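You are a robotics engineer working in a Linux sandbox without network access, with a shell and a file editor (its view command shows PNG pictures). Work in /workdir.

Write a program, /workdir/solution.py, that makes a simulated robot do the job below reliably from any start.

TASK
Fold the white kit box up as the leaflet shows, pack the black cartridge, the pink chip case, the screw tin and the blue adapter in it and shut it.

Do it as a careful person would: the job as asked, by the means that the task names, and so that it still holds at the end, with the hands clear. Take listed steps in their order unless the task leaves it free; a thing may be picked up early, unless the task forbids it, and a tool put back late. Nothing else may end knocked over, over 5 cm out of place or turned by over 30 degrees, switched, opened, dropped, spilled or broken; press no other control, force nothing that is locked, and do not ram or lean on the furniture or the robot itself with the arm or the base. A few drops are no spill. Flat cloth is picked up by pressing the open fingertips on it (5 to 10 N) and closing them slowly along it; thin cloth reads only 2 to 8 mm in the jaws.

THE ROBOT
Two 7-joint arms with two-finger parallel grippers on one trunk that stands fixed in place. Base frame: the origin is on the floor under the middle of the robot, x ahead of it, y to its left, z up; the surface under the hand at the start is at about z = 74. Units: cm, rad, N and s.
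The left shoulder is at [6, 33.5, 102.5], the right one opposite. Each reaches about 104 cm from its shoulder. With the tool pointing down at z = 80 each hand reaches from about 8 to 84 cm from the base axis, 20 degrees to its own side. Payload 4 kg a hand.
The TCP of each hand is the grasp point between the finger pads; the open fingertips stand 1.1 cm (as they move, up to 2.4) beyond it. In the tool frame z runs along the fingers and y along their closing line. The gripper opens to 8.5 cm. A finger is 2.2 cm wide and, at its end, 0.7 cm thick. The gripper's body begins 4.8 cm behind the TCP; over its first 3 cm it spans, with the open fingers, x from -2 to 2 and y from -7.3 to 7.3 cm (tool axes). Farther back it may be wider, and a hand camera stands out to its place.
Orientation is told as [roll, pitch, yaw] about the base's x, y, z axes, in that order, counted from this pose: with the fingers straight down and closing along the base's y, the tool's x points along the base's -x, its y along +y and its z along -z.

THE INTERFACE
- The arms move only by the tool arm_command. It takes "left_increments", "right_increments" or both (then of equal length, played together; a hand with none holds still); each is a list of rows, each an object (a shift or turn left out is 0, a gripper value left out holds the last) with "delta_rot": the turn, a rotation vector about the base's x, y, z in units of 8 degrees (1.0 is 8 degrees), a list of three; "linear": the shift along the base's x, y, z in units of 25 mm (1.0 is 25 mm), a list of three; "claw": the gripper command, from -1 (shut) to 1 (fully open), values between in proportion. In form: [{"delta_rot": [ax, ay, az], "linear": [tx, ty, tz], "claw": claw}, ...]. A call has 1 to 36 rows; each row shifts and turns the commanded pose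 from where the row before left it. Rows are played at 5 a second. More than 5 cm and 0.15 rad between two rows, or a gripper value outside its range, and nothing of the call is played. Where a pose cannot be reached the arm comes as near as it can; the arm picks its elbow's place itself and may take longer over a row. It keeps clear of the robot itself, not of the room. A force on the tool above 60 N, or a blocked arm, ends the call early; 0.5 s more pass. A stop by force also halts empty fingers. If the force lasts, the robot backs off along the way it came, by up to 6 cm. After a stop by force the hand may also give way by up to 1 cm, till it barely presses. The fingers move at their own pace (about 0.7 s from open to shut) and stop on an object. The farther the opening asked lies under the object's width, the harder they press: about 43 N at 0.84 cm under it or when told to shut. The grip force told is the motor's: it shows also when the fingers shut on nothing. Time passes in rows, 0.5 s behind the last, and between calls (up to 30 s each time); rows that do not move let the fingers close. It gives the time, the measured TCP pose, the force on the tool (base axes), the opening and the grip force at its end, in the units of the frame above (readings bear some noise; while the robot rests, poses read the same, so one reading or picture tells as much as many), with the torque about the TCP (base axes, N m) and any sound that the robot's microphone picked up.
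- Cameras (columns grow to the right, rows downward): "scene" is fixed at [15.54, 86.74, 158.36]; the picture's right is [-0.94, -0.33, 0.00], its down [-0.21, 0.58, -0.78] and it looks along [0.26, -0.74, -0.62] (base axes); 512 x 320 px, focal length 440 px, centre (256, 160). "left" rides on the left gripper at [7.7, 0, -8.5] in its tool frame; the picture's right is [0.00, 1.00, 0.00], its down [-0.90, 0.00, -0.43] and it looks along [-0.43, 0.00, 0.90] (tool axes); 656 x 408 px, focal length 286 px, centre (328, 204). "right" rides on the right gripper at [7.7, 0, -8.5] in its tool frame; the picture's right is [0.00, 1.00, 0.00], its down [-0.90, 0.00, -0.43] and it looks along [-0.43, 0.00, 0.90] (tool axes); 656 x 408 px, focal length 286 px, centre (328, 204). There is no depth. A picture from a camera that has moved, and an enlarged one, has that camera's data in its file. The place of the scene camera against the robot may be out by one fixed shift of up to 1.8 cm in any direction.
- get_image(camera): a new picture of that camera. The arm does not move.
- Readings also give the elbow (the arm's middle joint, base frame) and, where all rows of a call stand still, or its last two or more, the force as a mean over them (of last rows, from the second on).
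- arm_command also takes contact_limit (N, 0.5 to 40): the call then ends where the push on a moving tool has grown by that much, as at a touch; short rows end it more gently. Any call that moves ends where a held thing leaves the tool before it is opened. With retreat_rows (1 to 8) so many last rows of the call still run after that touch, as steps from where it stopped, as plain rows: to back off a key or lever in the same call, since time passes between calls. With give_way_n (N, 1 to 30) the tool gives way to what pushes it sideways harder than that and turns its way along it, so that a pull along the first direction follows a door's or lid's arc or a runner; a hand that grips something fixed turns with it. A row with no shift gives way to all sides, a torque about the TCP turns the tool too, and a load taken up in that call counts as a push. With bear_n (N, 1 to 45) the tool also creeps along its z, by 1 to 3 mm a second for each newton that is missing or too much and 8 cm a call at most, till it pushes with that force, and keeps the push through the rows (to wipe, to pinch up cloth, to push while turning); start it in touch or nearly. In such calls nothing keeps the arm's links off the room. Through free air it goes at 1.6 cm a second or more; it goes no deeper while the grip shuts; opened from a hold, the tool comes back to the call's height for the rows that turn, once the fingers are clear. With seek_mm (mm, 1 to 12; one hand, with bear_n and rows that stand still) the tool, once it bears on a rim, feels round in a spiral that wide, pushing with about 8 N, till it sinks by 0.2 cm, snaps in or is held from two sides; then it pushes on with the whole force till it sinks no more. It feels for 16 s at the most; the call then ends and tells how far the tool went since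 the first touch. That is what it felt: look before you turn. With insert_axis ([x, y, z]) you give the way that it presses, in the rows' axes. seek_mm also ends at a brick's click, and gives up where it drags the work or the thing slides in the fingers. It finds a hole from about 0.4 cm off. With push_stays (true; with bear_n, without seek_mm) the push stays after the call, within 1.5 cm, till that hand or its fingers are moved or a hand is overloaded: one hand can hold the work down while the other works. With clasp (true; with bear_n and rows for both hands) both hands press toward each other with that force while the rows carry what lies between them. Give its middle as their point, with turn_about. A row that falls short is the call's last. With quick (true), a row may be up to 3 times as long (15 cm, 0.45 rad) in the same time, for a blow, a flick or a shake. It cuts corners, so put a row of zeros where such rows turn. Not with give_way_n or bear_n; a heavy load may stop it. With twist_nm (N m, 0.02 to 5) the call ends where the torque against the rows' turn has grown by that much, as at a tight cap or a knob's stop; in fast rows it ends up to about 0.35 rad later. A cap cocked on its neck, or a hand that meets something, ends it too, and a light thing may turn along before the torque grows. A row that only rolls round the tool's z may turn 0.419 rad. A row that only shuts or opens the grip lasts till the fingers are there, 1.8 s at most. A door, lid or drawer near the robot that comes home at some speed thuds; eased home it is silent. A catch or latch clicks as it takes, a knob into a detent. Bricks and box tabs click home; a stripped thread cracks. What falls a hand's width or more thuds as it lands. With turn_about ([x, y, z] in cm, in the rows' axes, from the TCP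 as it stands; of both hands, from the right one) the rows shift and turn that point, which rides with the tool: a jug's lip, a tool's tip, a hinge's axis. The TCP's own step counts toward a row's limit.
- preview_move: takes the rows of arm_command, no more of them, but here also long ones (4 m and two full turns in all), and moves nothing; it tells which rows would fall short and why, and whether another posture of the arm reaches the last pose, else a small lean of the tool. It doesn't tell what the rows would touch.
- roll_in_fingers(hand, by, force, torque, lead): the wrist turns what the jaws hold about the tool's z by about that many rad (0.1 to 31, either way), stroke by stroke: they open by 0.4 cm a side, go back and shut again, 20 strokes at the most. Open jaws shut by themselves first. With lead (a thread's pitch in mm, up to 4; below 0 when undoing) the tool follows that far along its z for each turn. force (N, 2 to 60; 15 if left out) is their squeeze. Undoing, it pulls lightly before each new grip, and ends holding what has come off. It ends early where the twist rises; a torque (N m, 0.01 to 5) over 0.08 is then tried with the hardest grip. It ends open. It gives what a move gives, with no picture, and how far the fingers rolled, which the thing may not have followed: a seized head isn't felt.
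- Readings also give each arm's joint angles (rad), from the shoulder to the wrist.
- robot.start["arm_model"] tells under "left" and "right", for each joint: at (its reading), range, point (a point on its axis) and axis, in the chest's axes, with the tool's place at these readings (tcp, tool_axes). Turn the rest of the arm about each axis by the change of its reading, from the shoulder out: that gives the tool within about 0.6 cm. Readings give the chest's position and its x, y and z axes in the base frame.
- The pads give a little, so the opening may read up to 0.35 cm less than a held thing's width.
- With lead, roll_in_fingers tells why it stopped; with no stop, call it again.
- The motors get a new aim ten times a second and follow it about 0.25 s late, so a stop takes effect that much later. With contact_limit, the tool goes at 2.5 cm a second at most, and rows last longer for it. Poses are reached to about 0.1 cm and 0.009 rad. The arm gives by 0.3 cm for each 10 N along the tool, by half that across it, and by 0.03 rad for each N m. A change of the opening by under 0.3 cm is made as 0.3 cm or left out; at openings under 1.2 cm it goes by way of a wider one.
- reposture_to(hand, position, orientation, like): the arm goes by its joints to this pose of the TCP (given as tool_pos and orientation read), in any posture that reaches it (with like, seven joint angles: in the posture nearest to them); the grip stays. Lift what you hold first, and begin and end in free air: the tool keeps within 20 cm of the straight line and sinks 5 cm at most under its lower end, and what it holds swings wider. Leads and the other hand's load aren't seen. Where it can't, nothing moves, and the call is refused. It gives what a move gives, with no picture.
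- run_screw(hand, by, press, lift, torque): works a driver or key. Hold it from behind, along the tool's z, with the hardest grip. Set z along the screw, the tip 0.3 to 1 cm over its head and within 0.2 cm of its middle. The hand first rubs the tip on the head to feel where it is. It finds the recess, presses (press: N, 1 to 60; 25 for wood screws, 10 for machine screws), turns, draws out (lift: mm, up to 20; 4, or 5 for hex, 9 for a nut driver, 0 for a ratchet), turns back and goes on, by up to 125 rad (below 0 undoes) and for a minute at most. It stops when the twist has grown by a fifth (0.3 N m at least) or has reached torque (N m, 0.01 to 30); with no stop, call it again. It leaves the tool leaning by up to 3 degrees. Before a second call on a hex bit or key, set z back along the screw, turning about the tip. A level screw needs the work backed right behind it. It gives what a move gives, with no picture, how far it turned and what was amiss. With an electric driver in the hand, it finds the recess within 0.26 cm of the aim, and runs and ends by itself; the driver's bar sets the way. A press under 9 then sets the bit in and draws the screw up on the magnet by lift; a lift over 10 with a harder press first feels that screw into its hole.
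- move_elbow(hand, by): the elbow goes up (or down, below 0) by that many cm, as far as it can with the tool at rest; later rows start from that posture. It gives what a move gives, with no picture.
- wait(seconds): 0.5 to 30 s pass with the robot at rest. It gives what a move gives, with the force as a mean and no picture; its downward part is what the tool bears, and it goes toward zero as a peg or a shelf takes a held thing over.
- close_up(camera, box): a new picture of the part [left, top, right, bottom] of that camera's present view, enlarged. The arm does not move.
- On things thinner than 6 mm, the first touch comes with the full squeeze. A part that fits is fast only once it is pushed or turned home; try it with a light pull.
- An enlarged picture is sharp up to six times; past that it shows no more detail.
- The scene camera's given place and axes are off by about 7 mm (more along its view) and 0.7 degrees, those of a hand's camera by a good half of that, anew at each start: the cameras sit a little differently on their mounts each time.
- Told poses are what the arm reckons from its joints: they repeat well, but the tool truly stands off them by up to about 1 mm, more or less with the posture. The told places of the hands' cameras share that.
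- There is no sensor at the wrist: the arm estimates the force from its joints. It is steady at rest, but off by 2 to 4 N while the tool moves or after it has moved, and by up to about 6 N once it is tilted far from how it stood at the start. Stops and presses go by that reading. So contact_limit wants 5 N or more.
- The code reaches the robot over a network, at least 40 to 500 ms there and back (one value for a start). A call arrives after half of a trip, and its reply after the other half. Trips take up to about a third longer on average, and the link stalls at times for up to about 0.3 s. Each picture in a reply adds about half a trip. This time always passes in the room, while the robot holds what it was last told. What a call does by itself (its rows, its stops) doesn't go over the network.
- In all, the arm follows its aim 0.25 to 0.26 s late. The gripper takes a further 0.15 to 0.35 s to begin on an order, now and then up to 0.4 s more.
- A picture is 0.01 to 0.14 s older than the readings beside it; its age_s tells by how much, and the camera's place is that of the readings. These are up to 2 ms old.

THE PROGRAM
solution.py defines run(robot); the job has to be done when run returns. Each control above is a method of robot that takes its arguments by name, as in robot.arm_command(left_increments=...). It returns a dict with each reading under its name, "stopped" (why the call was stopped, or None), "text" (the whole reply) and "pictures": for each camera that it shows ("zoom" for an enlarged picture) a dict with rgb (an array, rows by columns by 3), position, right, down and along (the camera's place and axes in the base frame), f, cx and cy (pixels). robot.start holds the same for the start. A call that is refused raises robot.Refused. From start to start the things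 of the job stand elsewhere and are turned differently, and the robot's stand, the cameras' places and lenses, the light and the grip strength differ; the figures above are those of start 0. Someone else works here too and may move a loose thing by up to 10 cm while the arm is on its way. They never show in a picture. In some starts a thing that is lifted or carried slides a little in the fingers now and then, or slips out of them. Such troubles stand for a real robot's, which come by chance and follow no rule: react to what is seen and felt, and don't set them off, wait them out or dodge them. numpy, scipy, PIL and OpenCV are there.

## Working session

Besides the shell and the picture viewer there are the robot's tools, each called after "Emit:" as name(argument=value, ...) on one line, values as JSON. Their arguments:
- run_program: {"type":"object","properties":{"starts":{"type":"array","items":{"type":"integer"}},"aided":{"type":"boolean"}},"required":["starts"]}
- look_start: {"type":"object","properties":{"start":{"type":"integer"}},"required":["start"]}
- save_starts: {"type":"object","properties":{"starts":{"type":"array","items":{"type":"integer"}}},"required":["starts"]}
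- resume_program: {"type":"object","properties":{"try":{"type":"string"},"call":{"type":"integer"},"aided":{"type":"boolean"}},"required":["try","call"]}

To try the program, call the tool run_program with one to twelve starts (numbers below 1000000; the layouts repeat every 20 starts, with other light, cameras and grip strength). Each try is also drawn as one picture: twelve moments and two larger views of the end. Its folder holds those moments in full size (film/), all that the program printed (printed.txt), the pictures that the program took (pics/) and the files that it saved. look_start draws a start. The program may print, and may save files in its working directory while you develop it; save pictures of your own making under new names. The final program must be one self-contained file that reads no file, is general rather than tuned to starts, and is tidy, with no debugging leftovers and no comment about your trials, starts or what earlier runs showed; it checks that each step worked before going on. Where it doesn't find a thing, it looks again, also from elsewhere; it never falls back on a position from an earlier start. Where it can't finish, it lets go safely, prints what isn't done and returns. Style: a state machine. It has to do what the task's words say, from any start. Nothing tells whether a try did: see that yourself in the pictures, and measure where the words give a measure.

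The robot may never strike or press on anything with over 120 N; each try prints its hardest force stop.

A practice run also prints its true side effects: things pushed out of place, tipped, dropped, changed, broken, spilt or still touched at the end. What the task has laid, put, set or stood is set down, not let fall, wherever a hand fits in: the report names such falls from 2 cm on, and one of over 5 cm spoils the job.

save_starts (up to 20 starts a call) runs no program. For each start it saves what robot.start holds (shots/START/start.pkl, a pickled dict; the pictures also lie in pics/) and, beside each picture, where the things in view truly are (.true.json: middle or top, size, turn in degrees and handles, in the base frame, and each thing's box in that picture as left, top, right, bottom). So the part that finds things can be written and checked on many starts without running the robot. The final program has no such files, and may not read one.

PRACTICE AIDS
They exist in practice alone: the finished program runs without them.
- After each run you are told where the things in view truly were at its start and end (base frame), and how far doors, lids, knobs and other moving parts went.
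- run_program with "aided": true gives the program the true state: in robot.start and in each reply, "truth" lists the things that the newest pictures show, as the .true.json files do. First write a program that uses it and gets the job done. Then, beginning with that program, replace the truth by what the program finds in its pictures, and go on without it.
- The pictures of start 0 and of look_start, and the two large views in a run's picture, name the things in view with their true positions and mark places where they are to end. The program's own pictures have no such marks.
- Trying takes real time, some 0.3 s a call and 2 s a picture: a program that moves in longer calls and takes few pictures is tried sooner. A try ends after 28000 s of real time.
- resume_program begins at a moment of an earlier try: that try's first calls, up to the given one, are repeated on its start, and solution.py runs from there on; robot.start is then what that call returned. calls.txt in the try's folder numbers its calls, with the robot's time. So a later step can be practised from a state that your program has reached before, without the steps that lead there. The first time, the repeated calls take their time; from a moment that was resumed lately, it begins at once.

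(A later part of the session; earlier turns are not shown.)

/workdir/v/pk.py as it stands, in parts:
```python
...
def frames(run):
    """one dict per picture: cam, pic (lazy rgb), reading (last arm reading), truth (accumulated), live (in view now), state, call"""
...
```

```bash
cd /workdir; cat src/7_job.py src/stub.py src/dev.py; cat v/pk.py v/ev.py; ls v runs
```

```text
# ------------------------------------------------------------------------------------- the job

class Job:
    """The state machine. Each state does its step and names the next; `decide` goes by what is seen."""

    ATTEMPTS = {'move a part aside': 10, 'fold a side': 7, 'fold ears': 6, 'roll the front wall': 4, 'slide the box': 6,
                'fold a wing': 6, 'fold the flap': 4, 'raise the lid': 4, 'pack a part': 16, 'shut the lid': 4,
                'survey': 8, 'recover': 16}
    # For each step: the lines that have to be in reach, and where the fingers need room.
    NEEDS = {'fold a side': ((), SIDE_FINGER_AREA), 'fold ears': ((), []),
             'roll the front wall': (['front wall'], FRONT_FINGER_AREA), 'fold a wing': (LID_LINES, LID_FINGER_AREA),
             'fold the flap': (LID_LINES[2:], LID_FINGER_AREA), 'raise the lid': (LID_LINES[3:], LID_FINGER_AREA),
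             'pack a part': (['shutting'], []), 'shut the lid': (['shutting'], [])}

    def __init__(self, robot):
        self.arms = Arms(robot)
        self.box = Box()
        self.eyes = Eyes(robot, self.arms, self.box)
        self.parts = self.eyes.parts
        self.subject = None         # the panel, side, part or goal that the present state works on
        self.held = None            # (hand, part, width) while a part is in the fingers
        self.tried = dict.fromkeys(self.ATTEMPTS, 0)
        self.states = {'survey': self.survey, 'decide': self.decide, 'recover': self.recover,
                       'move a part aside': self.move_aside, 'fold a side': self.fold_side, 'fold ears': self.fold_ears,
                       'roll the front wall': self.roll_front_wall, 'slide the box': self.slide_box,
                       'fold a wing': self.fold_wing, 'fold the flap': self.fold_flap, 'raise the lid': self.raise_lid,
                       'pack a part': self.pack, 'shut the lid': self.shut}

    def run(self):
        state = 'survey'
        while state != 'done':
            if state in self.tried:
                self.tried[state] += 1
                if self.tried[state] > self.ATTEMPTS[state]:
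                    return self.give_up(state)
            try:
                state = self.states[state]()
            except Trouble as trouble:
                print(f'{state}: {trouble}')
                state = 'survey' if state == 'recover' else 'recover'
        self.arms.lift(HIGH_HOVER)
        print('The box is folded, packed and shut.')

    # ---- what is seen, and what follows from it

    @property
    def height(self):
        return HIGH_HOVER if self.box.top() > HOVER - 3 else HOVER

    def packed(self, name):
        return name in self.parts and np.all(np.abs(local(self.box.pose, self.parts[name])) < [6.5, 8])

    def loose_parts(self):
        return {name: part for name, part in self.parts.items() if not self.packed(name)}

    def survey(self):
        self.arms.lift(HIGH_HOVER)
        self.eyes.survey()
        return 'decide'

    def recover(self):
        self.let_go()
        self.arms.lift(self.height)
        self.eyes.look(PANELS)
        return 'decide'

    def next_step(self):
        """The first step of the leaflet that is still to be done, and its subject."""
        angle, box = self.box.angle, self.box
        if not box.front_locked():
            for side in HANDS:
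                if angle[side + ' side'] < 72:
                    return 'fold a side', side
            for side in HANDS[::-1]:
                if min(angle[side + ' front ear'], angle[side + ' back ear']) < 68:
                    return 'fold ears', side
            return 'roll the front wall', None
        if box.lid_down():
            for side in HANDS:
                if angle[side + ' lid wing'] < 84:
                    return 'fold a wing', side
            if angle['lid flap'] < 44:
                return 'fold the flap', None
        if angle['back wall'] < 38:
            return 'raise the lid', None
        for name in PARTS:
            if not self.packed(name):
                return 'pack a part', name
        return 'done' if box.is_shut() else 'shut the lid', None

    def decide(self):
        """Choose the next step, but first make room for it and bring the box within reach."""
        state, self.subject = self.next_step()
        if state == 'done':
            return state
        lines, finger_area = self.NEEDS[state]
        box, loose = self.box, self.loose_parts()
        goal = plan_box_pose(box, lines, finger_area, loose, self.eyes.table)
        blocking = [name for name, part in loose.items() if in_the_way(name, part, box, goal, finger_area)]
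        if state == 'pack a part' and self.subject in loose:
            gate = gate_for(loose[self.subject], box)
            costs = [plan_grip(self.subject, self.parts, box, gate, packing)[0] for packing in (True, False)]
            blocking += [self.subject] * int(costs[0] > max(costs[1] + 1, 3.5))
        if blocking:
            self.subject = blocking[0], goal
            return 'move a part aside'
        if length(goal - box.pose) > 0:
            self.subject = goal
            return 'slide the box'
        return state

    def confirm(self, pose, shift=1.5, hands=HANDS):
        """Look whether the box still lies where it was taken to be."""
        self.eyes.look(hands=hands)
        if length(self.box.pose[:2] - pose[:2]) > shift or abs(wrap(self.box.pose[2] - pose[2])) > 4 * shift:
            raise Trouble('the box is no longer where it was')

    # ---- folding

    def take_stance(self, name, pusher_at, holder_at, lean, force, pusher_z=0.0):
        stance = Stance(self.arms, self.box, name)
        stance.approach(pusher_at, holder_at)
        self.confirm(stance.frame)
        stance.descend((pusher_at, max(pusher_z, 1.0)), (holder_at, 1.8, lean))
        stance.bear_down(force, None if pusher_z else pusher_at)
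        self.confirm(stance.frame, 0.8, [stance.pusher])
        return stance

    def leave(self, expected):
        """Lift both hands and look at the creases that have been worked on."""
        self.arms.lift(HOVER)
        self.box.angle.update(expected)
        self.eyes.look(expected)
        return 'decide'

    def fold_side(self):
        name = self.subject + ' side'
        stance = self.take_stance(name, SIDE_HEIGHT + 1, -8.2, 25, 28)
        stance.fold(SIDE_HEIGHT, self.box.angle[name], over=157, dwell=4.0, depth=1.5)
        return self.leave({name: 82})

    def fold_ears(self):
        side = self.subject
        stance = self.take_stance(side + ' side', 3.0, -8.2, 25, 22, pusher_z=6.0)
        for end, ear in ((SIDE[side], ' front ear'), (-SIDE[side], ' back ear')):
            if self.box.angle[side + ear] < 68:
                stance.fold_ear(end, self.box.angle[side + ' side'])
        return self.leave({side + ' side': 80, side + ' front ear': 82, side + ' back ear': 82})

    def roll_front_wall(self):
        stance = self.take_stance('front wall', FLOOR_U + WALL + WALL_TOP + INNER_WALL + 1, -3.5, 20, 28)
        stance.curl_front_wall()
        stance.lock_front_wall()
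        return self.leave(LOCKED)

    def fold_wing(self):
        name = self.subject + ' lid wing'
        stance = self.take_stance(name, WING + 1, -8.5, 20, 24)
        stance.fold(WING, self.box.angle[name], over=172, dwell=3.0, depth=1.3)
        return self.leave({name: 94})

    def fold_flap(self):
        """The flap is creased only lightly: its spring against the front wall keeps the lid shut."""
        stance = self.take_stance('lid flap', FLAP + 1, -8.5, 20, 24)
        stance.fold(FLAP, self.box.angle['lid flap'], over=102, dwell=0.2, depth=1.3)
        return self.leave({'lid flap': 53})

    def raise_lid(self):
        stance = Stance(self.arms, self.box, 'lid')
        stance.approach(FLAP_U + 3.4, -6.85)
        self.confirm(stance.frame)
        stance.descend((FLAP_U + 3.4, 1.0), (-6.85, 6.1, 30))
        stance.brace()
        stance.raise_lid()
        stance.release_brace()
        return self.leave({'back wall': 47, 'lid': 36})

    def shut(self):
        stance = Stance(self.arms, self.box, 'shutting')
        stance.approach(17, -8, HIGH_HOVER)
        self.confirm(stance.frame)
        stance.descend((14.5, 4.6, 35), (-6.85, 6.1, 30))
        stance.brace()
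        self.confirm(stance.frame, 0.8, [stance.holder])
        stance.bring_lid_over(self.box.angle['back wall'], self.box.angle['lid'])
        stance.release_brace()
        stance.roll_lid(72)
        self.box.angle.update({'back wall': 90, 'lid': 72})
        self.confirm(stance.frame, 1.5, [stance.holder])
        stance.tuck_flap(self.box.angle['lid flap'])
        stance.press_lid()
        return self.leave(SHUT)

    def slide_box(self):
        """Take the box by a standing wall and slide it over the table."""
        arms, start = self.arms, self.box.pose.copy()
        hand, path, gap = plan_slide(self.box, self.subject)
        arms.travel({hand: altered(path[0], z=self.height)}, self.height, start[1])
        self.confirm(start, 0.8)
        if arms.move({hand: [path[0]]}, step=0.5, touch=10):
            raise Trouble('the fingers met something on their way down')
        arms.set_gap(hand, gap)
        arms.move({hand: [altered(pose, gap=gap) for pose in path]}, step=1.0, turn=2.5, dwell=0.4)
        arms.set_gap(hand, path[-1][5])
        arms.lift(self.height)
        self.box.pose = np.array(self.subject)
        self.eyes.look()
        return 'decide'

    # ---- the parts

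    def pick(self, name, goal, for_packing):
        """Go to a part, look at it once more from close by, take it and bring it low over the table to a point."""
        arms, height = self.arms, self.height
        _, hand, grip, width = plan_grip(name, self.parts, self.box, goal, for_packing)
        arms.travel({hand: altered(grip, z=height)}, height, self.box.pose[1])
        arms.move({hand: [altered(grip, z=7.0)]}, dwell=0.2)
        self.eyes.look(hands=[hand])
        if name not in self.parts:
            raise Trouble(f'the {name} is not in sight')
        planned, grip = grip, follow_part(grip, name, self.parts[name])
        if length(grip[:2] - planned[:2]) > 2 or abs(wrap(grip[3] - planned[3])) > 15:
            raise Trouble(f'the {name} is no longer where it was')
        arms.move({hand: [altered(grip, z=3.8)]}, step=2.0)
        if arms.move({hand: [grip]}, step=0.5, touch=10):
            raise Trouble(f'the fingers came down on something beside the {name}')
        arms.set_gap(hand, width - 1.0)
        self.held = hand, name, width
        self.eyes.note_hold(hand, name)
        self.carry(plan_way(name, self.parts, self.box, arms.pose[hand], goal)[0])
        return hand

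    def carry(self, path):
        hand, name, width = self.held
        if self.arms.gap(hand) > width - 0.6:
            self.arms.move({hand: path}, step=2.0, dwell=0.2)
        if abs(self.arms.gap(hand) - width + 0.1) > 0.4:
            raise Trouble(f'the {name} is not in the fingers')

    def set_down(self):
        """Lower what is held until it bears, open the fingers a little and draw them out."""
        arms, (hand, name, width) = self.arms, self.held
        pose = arms.pose[hand]
        self.parts[name] = np.r_[pose[:2], pose[3] + 90 * (width > PARTS[name][0][0])]
        if arms.gap(hand) > width - 0.6:
            lowest = GRIP_HEIGHT + FINGER * abs(sin(pose[4])) + CARD * self.packed(name) - 0.2
            arms.move({hand: [altered(pose, z=lowest)]}, step=0.5, dwell=0.2, touch=8, exact=False)
            arms.set_gap(hand, max(arms.gap(hand), width) + 0.8)
        self.held = None
        arms.move({hand: [altered(arms.pose[hand], z=max(arms.pose[hand][2], 3.5))]}, step=1.0, exact=False)

    def move_aside(self):
        name, goal = self.subject
        hand = self.pick(name, plan_parking(name, self.parts, self.eyes.table, self.box, goal), False)
        self.set_down()
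        return self.look_back(hand)

    def pack(self):
        name, arms, box = self.subject, self.arms, self.box
        if name not in self.parts:
            print(f'The {name} is not in sight.')
            return 'survey'
        hand = self.pick(name, gate_for(self.parts[name], box), True)
        gate = arms.pose[hand]
        turn = arms.roll_to(hand, altered(gate, azimuth=box.pose[2] + 180))
        self.carry([altered(gate, azimuth=gate[3] + share * turn) for share in (0.5, 1)])
        self.confirm(box.pose.copy(), 3, [hand])
        if self.eyes.has_slid(hand):
            raise Trouble(f'the {name} has slid in the fingers')
        slot = placed(box.pose, plan_slot(name, self.parts, box))
        over = altered(arms.pose[hand], z=GRIP_HEIGHT + FRONT_RIM[1] + 0.6)
        self.carry([over, altered(over, x=slot[0], y=slot[1], azimuth=box.pose[2] + 180)])
        self.confirm(box.pose.copy(), 0.7, [hand])
        self.set_down()
        return self.look_back(hand)

    def look_back(self, hand):
        self.arms.lift(self.height, [hand])
        self.eyes.look(hands=[hand])
        return 'decide'

    # ---- the end

    def let_go(self):
        """Set down whatever a hand holds, and open a hand that is shut on the box."""
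        if self.held:
            self.set_down()
        for hand in HANDS:
            if 0 < self.arms.pose[hand][5] < 1:
                self.arms.set_gap(hand, 3.0)

    def give_up(self, state):
        try:
            self.let_go()
            self.arms.lift(HIGH_HOVER)
        except Trouble as trouble:
            print(f'The hands could not be drawn back: {trouble}')
        if self.box.pose is None:
            print('Not done: the box was not found, so nothing is folded, packed or shut.')
            return
        missing = [name for name in PARTS if not self.packed(name)]
        print(f"Not done: gave up at '{state}'. The next step would be to {self.next_step()[0]}; "
              f"not packed: {', '.join(missing) or 'nothing'}; the lid is {'' if self.box.is_shut() else 'not '}shut.")


def run(robot):
    Job(robot).run()
class StubTable:
    front = None
    def taken(s, p): return (p[..., 1] < s.y) | (p[..., 0] > s.front + 53)

class Eyes:
    def __init__(s, robot, arms, box):
        s.robot, s.arms, s.box, s.parts, s.table = robot, arms, box, {}, StubTable()
    def sync(s):
        T = TRUTH; b = T['box']
        yaw = b['yaw'] + 90.
        if s.box.pose is not None: yaw = s.box.pose[2] + wrap(yaw - s.box.pose[2])
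        s.box.pose = np.array([*b['centre'][:2], yaw])
        for n in PANELS:
            if n in T: s.box.angle[n] = T[n]['now']
        for n in PARTS:
            if n in T: s.parts[n] = np.array([*T[n]['centre'][:2], T[n]['yaw'] + 90.])
    def look(s, creases=(), hands=HANDS):
        for h in hands: s.robot.get_image(camera=h)
        s.sync()
    def survey(s):
        s.robot.get_image(camera='scene')
        for x, y, az, lean in ((36, 20, 180, 0), (56, 20, 0, -10), (48, 22, 90, 0)):
            s.arms.travel({h: (x, SIDE[h] * y, 24, SIDE[h] * az, lean, 0) for h in HANDS}, 24, 0)
            s.look()
        if s.table.front is None:
            s.table.front = placed(s.box.pose, s.box.points())[:, 0].min()
            s.table.y = TRUTH['fire button']['centre'][1] + 4 if 'fire button' in TRUTH else -38
    def note_hold(s, hand, name):
        s.robot.get_image(camera=hand); s.name = name; s.dz = TRUTH[name]['centre'][2] - s.arms.tip(hand)[2]
    def has_slid(s, hand): return abs(TRUTH[s.name]['centre'][2] - s.arms.tip(hand)[2] - s.dz) > 0.3
# ---------------- dev logging
import pickle, time
TRUTH = {}; LOG = []; DEV = {'n': 0, 'last': {}, 'verbose': VERBOSE}
AB = {'left side':'SL','right side':'SR','left front ear':'fl','right front ear':'fr','left back ear':'bl','right back ear':'br','front wall':'F','wall top':'T','inner wall':'I','back wall':'B','lid':'L','left lid wing':'wl','right lid wing':'wr','lid flap':'fp'}
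def take_truth(r):
    for t in r.get('truth') or []:
        TRUTH[t['name'].replace('white kit box', '').strip() or 'box'] = t
def changes(key='last'):
    last = DEV.setdefault(key, {}); o = ''
    for n, a in AB.items():
        if n in TRUTH and abs(TRUTH[n]['now'] - last.get(n, 0)) > 1.5:
            last[n] = TRUTH[n]['now']; o += f' {a}={last[n]:.0f}'
    for n in ['box'] + list(PARTS):
        if n in TRUTH:
            t = TRUTH[n]; q = np.r_[t['centre'], t['yaw'] / 5, t.get('tilt', 0) / 5]
            if n not in last or np.abs(q - last[n]).max() > 0.35:
                last[n] = q; o += f" {n.split()[0]}({q[0]:.1f} {q[1]:.1f} {q[2]-74:.1f} y{wrap(t['yaw']+90):.0f}" + (f" t{t['tilt']}" if t.get('tilt') else '') + ')'
    return o
def note(*a): DEV['file'].write(' '.join(map(str, a)) + '\n'); DEV['file'].flush()
class Spy:
    def __init__(s, robot):
        s.r = robot; s.Refused = robot.Refused; s.start = robot.start
        if 'left_tool_pos' not in s.start: s.start = robot.wait(seconds=0.5)
        take_truth(robot.start); s.keep('start', s.start, {})
    def keep(s, name, r, k):
        e = {a: b for a, b in r.items() if a not in ('pictures', 'arm_model')}
        e.update(wall=time.time(), call=DEV['n'], what=name, state=DEV.get('state'), pictures={c: {a: b for a, b in p.items() if a != 'rgb'} for c, p in r.get('pictures', {}).items()})
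        LOG.append(e)
    def __getattr__(s, name):
        def f(**k):
            DEV['n'] += 1
            r = getattr(s.r, name)(**k); take_truth(r); s.keep(name, r, k)
            if name == 'arm_command':
                o = f"#{DEV['n']}"; job = DEV.get('job'); P = job.box.pose if job and job.box.pose is not None else np.zeros(3)
                for h in HANDS:
                    if h + '_increments' in k:
                        ax = Rotation.from_euler('xyz', r[h + '_orientation']).as_matrix() @ TOOL_DOWN
                        p = np.array(r[h + '_tool_pos']) + ax[:, 2] * tip_beyond_tcp(r[h + '_grip_width']); q = local(P, p); F = local(P * [0, 0, 1], r[h + '_force'])
                        o += f" {h[0].upper()}[{q[0]:.1f} {q[1]:.1f} {p[2]-74:.2f}|{F[0]:.0f} {F[1]:.0f} {r[h + '_force'][2]:.0f}" + (f"|w{r[h + '_grip_width']} {r[h + '_grip_force']:.0f}N" if r[h + '_grip_width'] > .05 else '') + (f"|j7 {np.degrees(r[h + '_joint angles'][6]):.0f}" if p[2] > 84 else '') + ']'
                ex = [l for l in r['text'].split('\n') if l and not l.startswith(('clock', 'left_', 'right_', 'chest', 'left joints', 'right joints', 'stops so far', 'truth'))]
                note(o, changes(), *(['  !', str(ex)[:300]] if ex else []))
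            elif (c := changes()): note(f"#{DEV['n']} {name}", c)
            return r
        return f
def run(robot):
    DEV['file'] = open('log.txt', 'w')
    job = DEV['job'] = Job(Spy(robot))
    def wrapped(name, f):
        def g():
            DEV['state'] = name
            if name != 'decide': note(f"== {name} {job.subject if isinstance(job.subject, str) else np.round(job.subject, 1) if isinstance(job.subject, np.ndarray) else job.subject and job.subject[0]} #{DEV['n']} t={job.arms.reading['clock']:.0f}")
            if STOP and STOP(job, name): raise SystemExit
            try: return f()
            except Trouble as t: note('!! ', t); raise
            finally:
                if name != 'decide' and VERBOSE: print(f"#{DEV['n']} {name}:{changes('state')}" if False else f"#{DEV['n']} {name}:{changes('st')}")
        return g
    job.states = {n: wrapped(n, f) for n, f in job.states.items()}
    try: job.run()
    except SystemExit: pass
    finally:
        pickle.dump(LOG, open('log.pkl', 'wb')); print('calls', DEV['n'], 'clock', job.arms.reading['clock'])
import sys,glob,pickle,json,numpy as np
from PIL import Image
sys.path.insert(0,'/workdir')
def short(n): return n.replace('white kit box','').strip() or 'box'
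def frames(run):
    """one dict per picture: cam, pic (lazy rgb), reading (last arm reading), truth (accumulated), live (in view now), state, call"""
    d=f'/workdir/runs/{run}'; L=pickle.load(open(d+'/log.pkl','rb')); fs=sorted(glob.glob(d+'/pics/*.png'))
    T={}; out=[]; k=0; reading=None
    for e in L:
        live={short(t['name']):t for t in e.get('truth') or []}; T.update(live)
        if 'left_tool_pos' in e: reading=e
        for c in sorted(e['pictures']):
            assert fs[k].endswith(c+'.png'),(fs[k],c)
            out.append(dict(i=k,cam=c,file=fs[k],pic=dict(e['pictures'][c]),reading=reading,truth=dict(T),live=live,state=e['state'],call=e['call'])); k+=1
    return out
def pic(f): return dict(f['pic'],rgb=np.array(Image.open(f['file']).convert('RGB')))
def shot(n):
    s=pickle.load(open(f'/workdir/shots/{n}/start.pkl','rb')); T={}
    for f in glob.glob(f'/workdir/shots/{n}/pics/*.true.json'):
        d=json.load(open(f)); d=d if isinstance(d,list) else d.get('things',d)
        for t in d: T[short(t['name'])]=t
    return s,T
def proj(p,X):
    Q=(np.asarray(X,float)-p['position'])@np.array([p['right'],p['down'],p['along']]).T
    return Q[...,:2]/Q[...,2:]*p['f']+[p['cx'],p['cy']]
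import sys; sys.path.insert(0,'/workdir/v'); sys.path.insert(0,'/workdir')
from pk import *
import glob
exec(''.join(open(f).read() for f in sorted(glob.glob('/workdir/src/[1-7]_*.py'))))
np.set_printoptions(precision=2,suppress=True,linewidth=220)
class FakeArms(Arms):
    def __init__(s,reading): s.reading=reading
def tbox(T):
    b=Box(); t=T['box']; b.pose=np.array([*t['centre'][:2],t['yaw']+90.])
    for n in PANELS:
        if n in T: b.angle[n]=T[n]['now']
    return b
runs:
002_start0
003_start0
004_start2
005_start2
006_start2
007_start2
008_start2
009_start2
010_start2
011_start2
012_start2
013_start2
014_start2
015_start2
016_start2
017_start2
018_start2
019_start2
020_start2
021_start2
022_start2
023_start2
024_start2
025_start2
026_start2
027_start2
028_start2
029_start2
030_start2
031_start2
032_start2
033_start2
034_start2
035_start2
036_start2
037_start2
038_start0
038_start6
038_start7
039_start6
040_start6
041_start6
042_start6
043_start6
044_start6
045_start6

v:
a.png
b.png
dry.py
ev.py
maps.png
mm.py
pk.py
plantest.py
res_shut.py
res_shut2.py
scenes0.png
scenes1.png
top.py
```

View /workdir/v/scenes0.png

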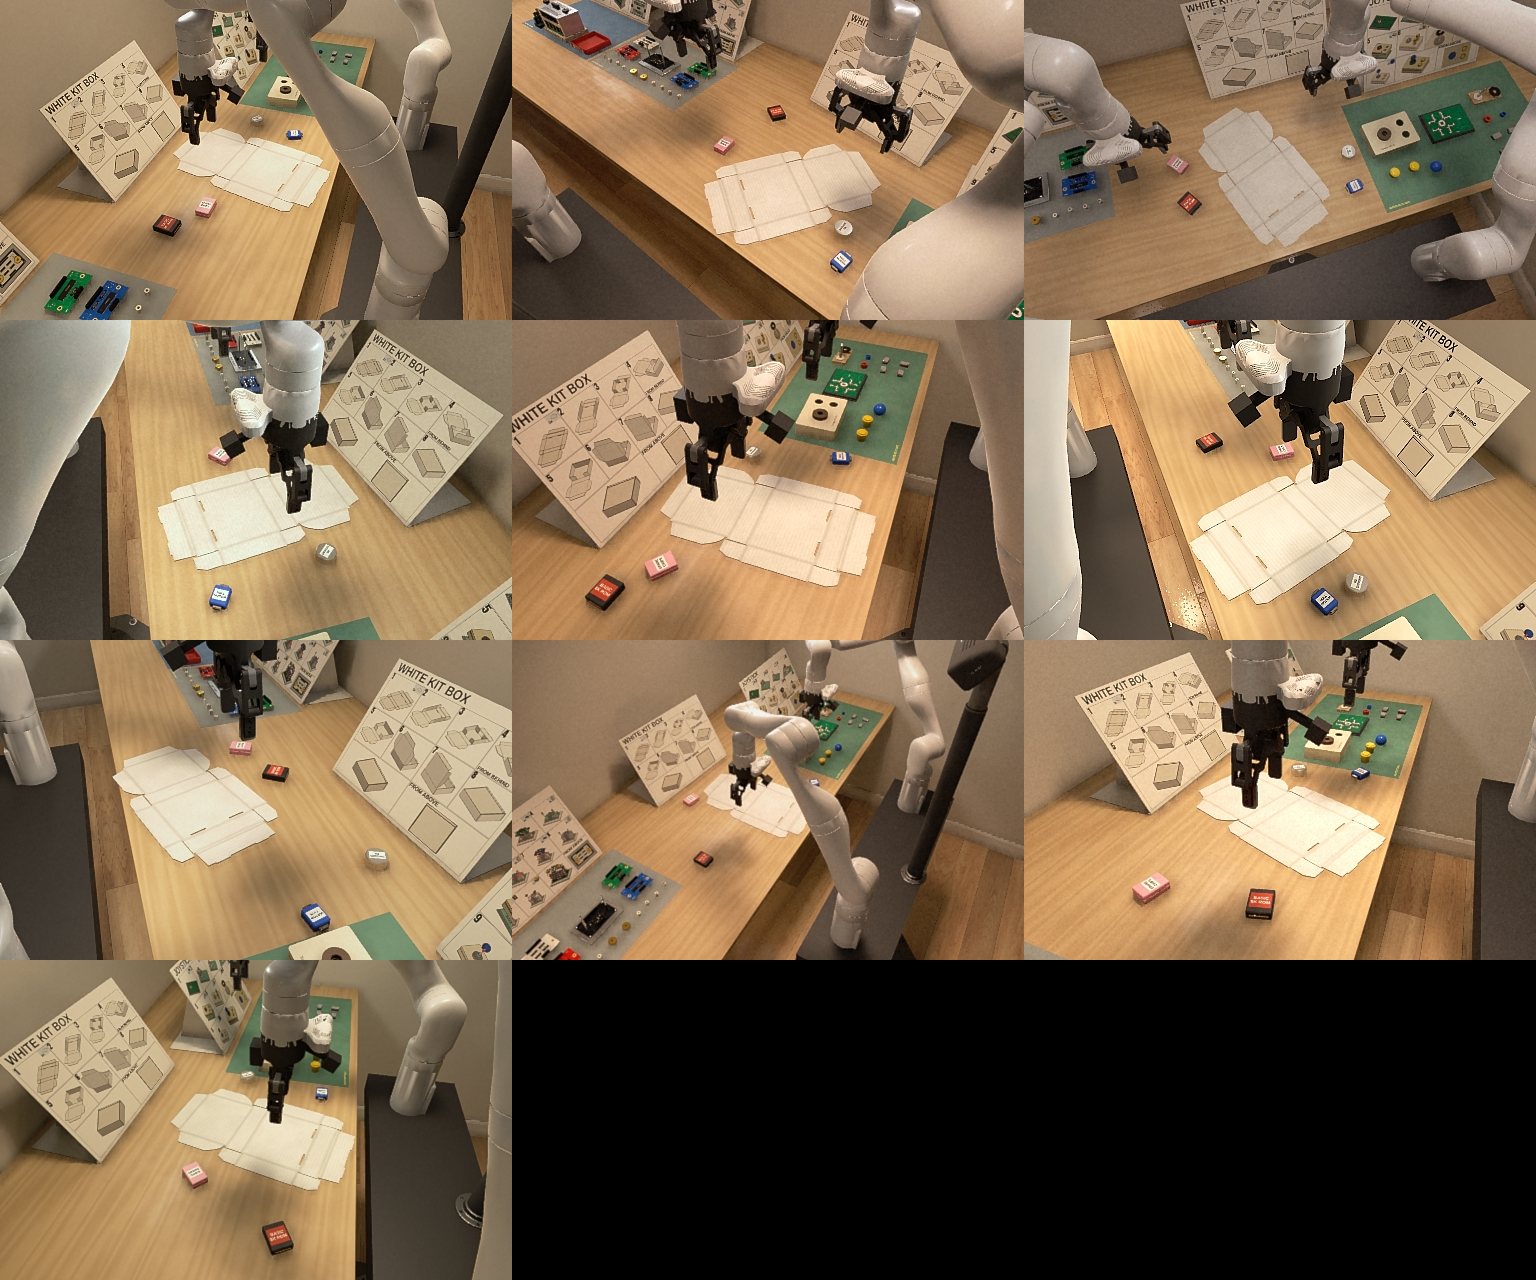

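```bash
cd /workdir; cat v/mm.py; python3 - <<'E'
exec(open('v/ev.py').read())
F=frames('038_start0')
for f in F: print(f['i'],f['cam'][0],f['call'],f['state'],end=' | ')
E
```

```text
import sys,glob
from PIL import Image,ImageDraw
# mm.py run cols scale idx...
fs=sorted(glob.glob(f'/workdir/runs/{sys.argv[1]}/pics/*.png')); c=int(sys.argv[2]); k=float(sys.argv[3]); I=[int(a) for a in sys.argv[4:]]
w,h=int(656*k),int(408*k); W=Image.new('RGB',(w*c,h*((len(I)+c-1)//c)))
for j,i in enumerate(I):
    im=Image.open(fs[i]).resize((w,h),Image.LANCZOS); ImageDraw.Draw(im).text((4,4),f"{i} {fs[i].split('/')[-1]}",fill=(0,255,255)); W.paste(im,(w*(j%c),h*(j//c)))
W.save('/workdir/v/a.png')
0 l 0 None | 1 r 0 None | 2 s 0 None | 3 s 1 survey | 4 l 3 survey | 5 r 4 survey | 6 l 6 survey | 7 r 7 survey | 8 l 9 survey | 9 r 10 survey | 10 r 13 move a part aside | 11 r 17 move a part aside | 12 r 23 move a part aside | 13 l 25 fold a side | 14 r 26 fold a side | 15 l 30 fold a side | 16 l 39 fold a side | 17 r 40 fold a side | 18 l 42 fold a side | 19 r 43 fold a side | 20 r 47 fold a side | 21 l 56 fold a side | 22 r 57 fold a side | 23 l 59 fold ears | 24 r 60 fold ears | 25 r 64 fold ears | 26 l 72 fold ears | 27 r 73 fold ears | 28 l 75 fold ears | 29 r 76 fold ears | 30 l 80 fold ears | 31 l 88 fold ears | 32 r 89 fold ears | 33 l 92 roll the front wall | 34 r 93 roll the front wall | 35 l 97 roll the front wall | 36 l 120 roll the front wall | 37 r 121 roll the front wall | 38 l 123 slide the box | 39 r 124 slide the box | 40 l 130 slide the box | 41 r 131 slide the box | 42 l 134 fold a wing | 43 r 135 fold a wing | 44 l 139 fold a wing | 45 l 148 fold a wing | 46 r 149 fold a wing | 47 l 151 fold a wing | 48 r 152 fold a wing | 49 r 156 fold a wing | 50 l 165 fold a wing | 51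 r 166 fold a wing | 52 l 169 fold the flap | 53 r 170 fold the flap | 54 r 174 fold the flap | 55 l 183 fold the flap | 56 r 184 fold the flap | 57 l 186 raise the lid | 58 r 187 raise the lid | 59 l 202 raise the lid | 60 r 203 raise the lid | 61 l 207 pack a part | 62 l 211 pack a part | 63 l 214 pack a part | 64 l 216 pack a part | 65 l 221 pack a part | 66 l 226 pack a part | 67 l 230 pack a part | 68 l 234 pack a part | 69 l 236 pack a part | 70 l 241 pack a part | 71 r 244 pack a part | 72 r 248 pack a part | 73 r 251 pack a part | 74 r 253 pack a part | 75 r 258 pack a part | 76 r 261 pack a part | 77 r 265 pack a part | 78 r 268 pack a part | 79 r 270 pack a part | 80 r 275 pack a part | 81 l 277 shut the lid | 82 r 278 shut the lid | 83 l 282 shut the lid | 84 l 296 shut the lid | 85 r 297 shut the lid | 
```

```bash
cd /workdir; python3 v/mm.py 038_start0 4 0.6 4 5 6 7 13 14 15 16 17 26 27 35 36 37 44 45 46 55 56 57 58 59 60 61 62 63 64 65; cp v/a.png v/b.png; python3 v/mm.py 038_start0 4 0.6 71 72 73 74 75 79 80 81 82 83 84 85
```

```text
(no output)
```

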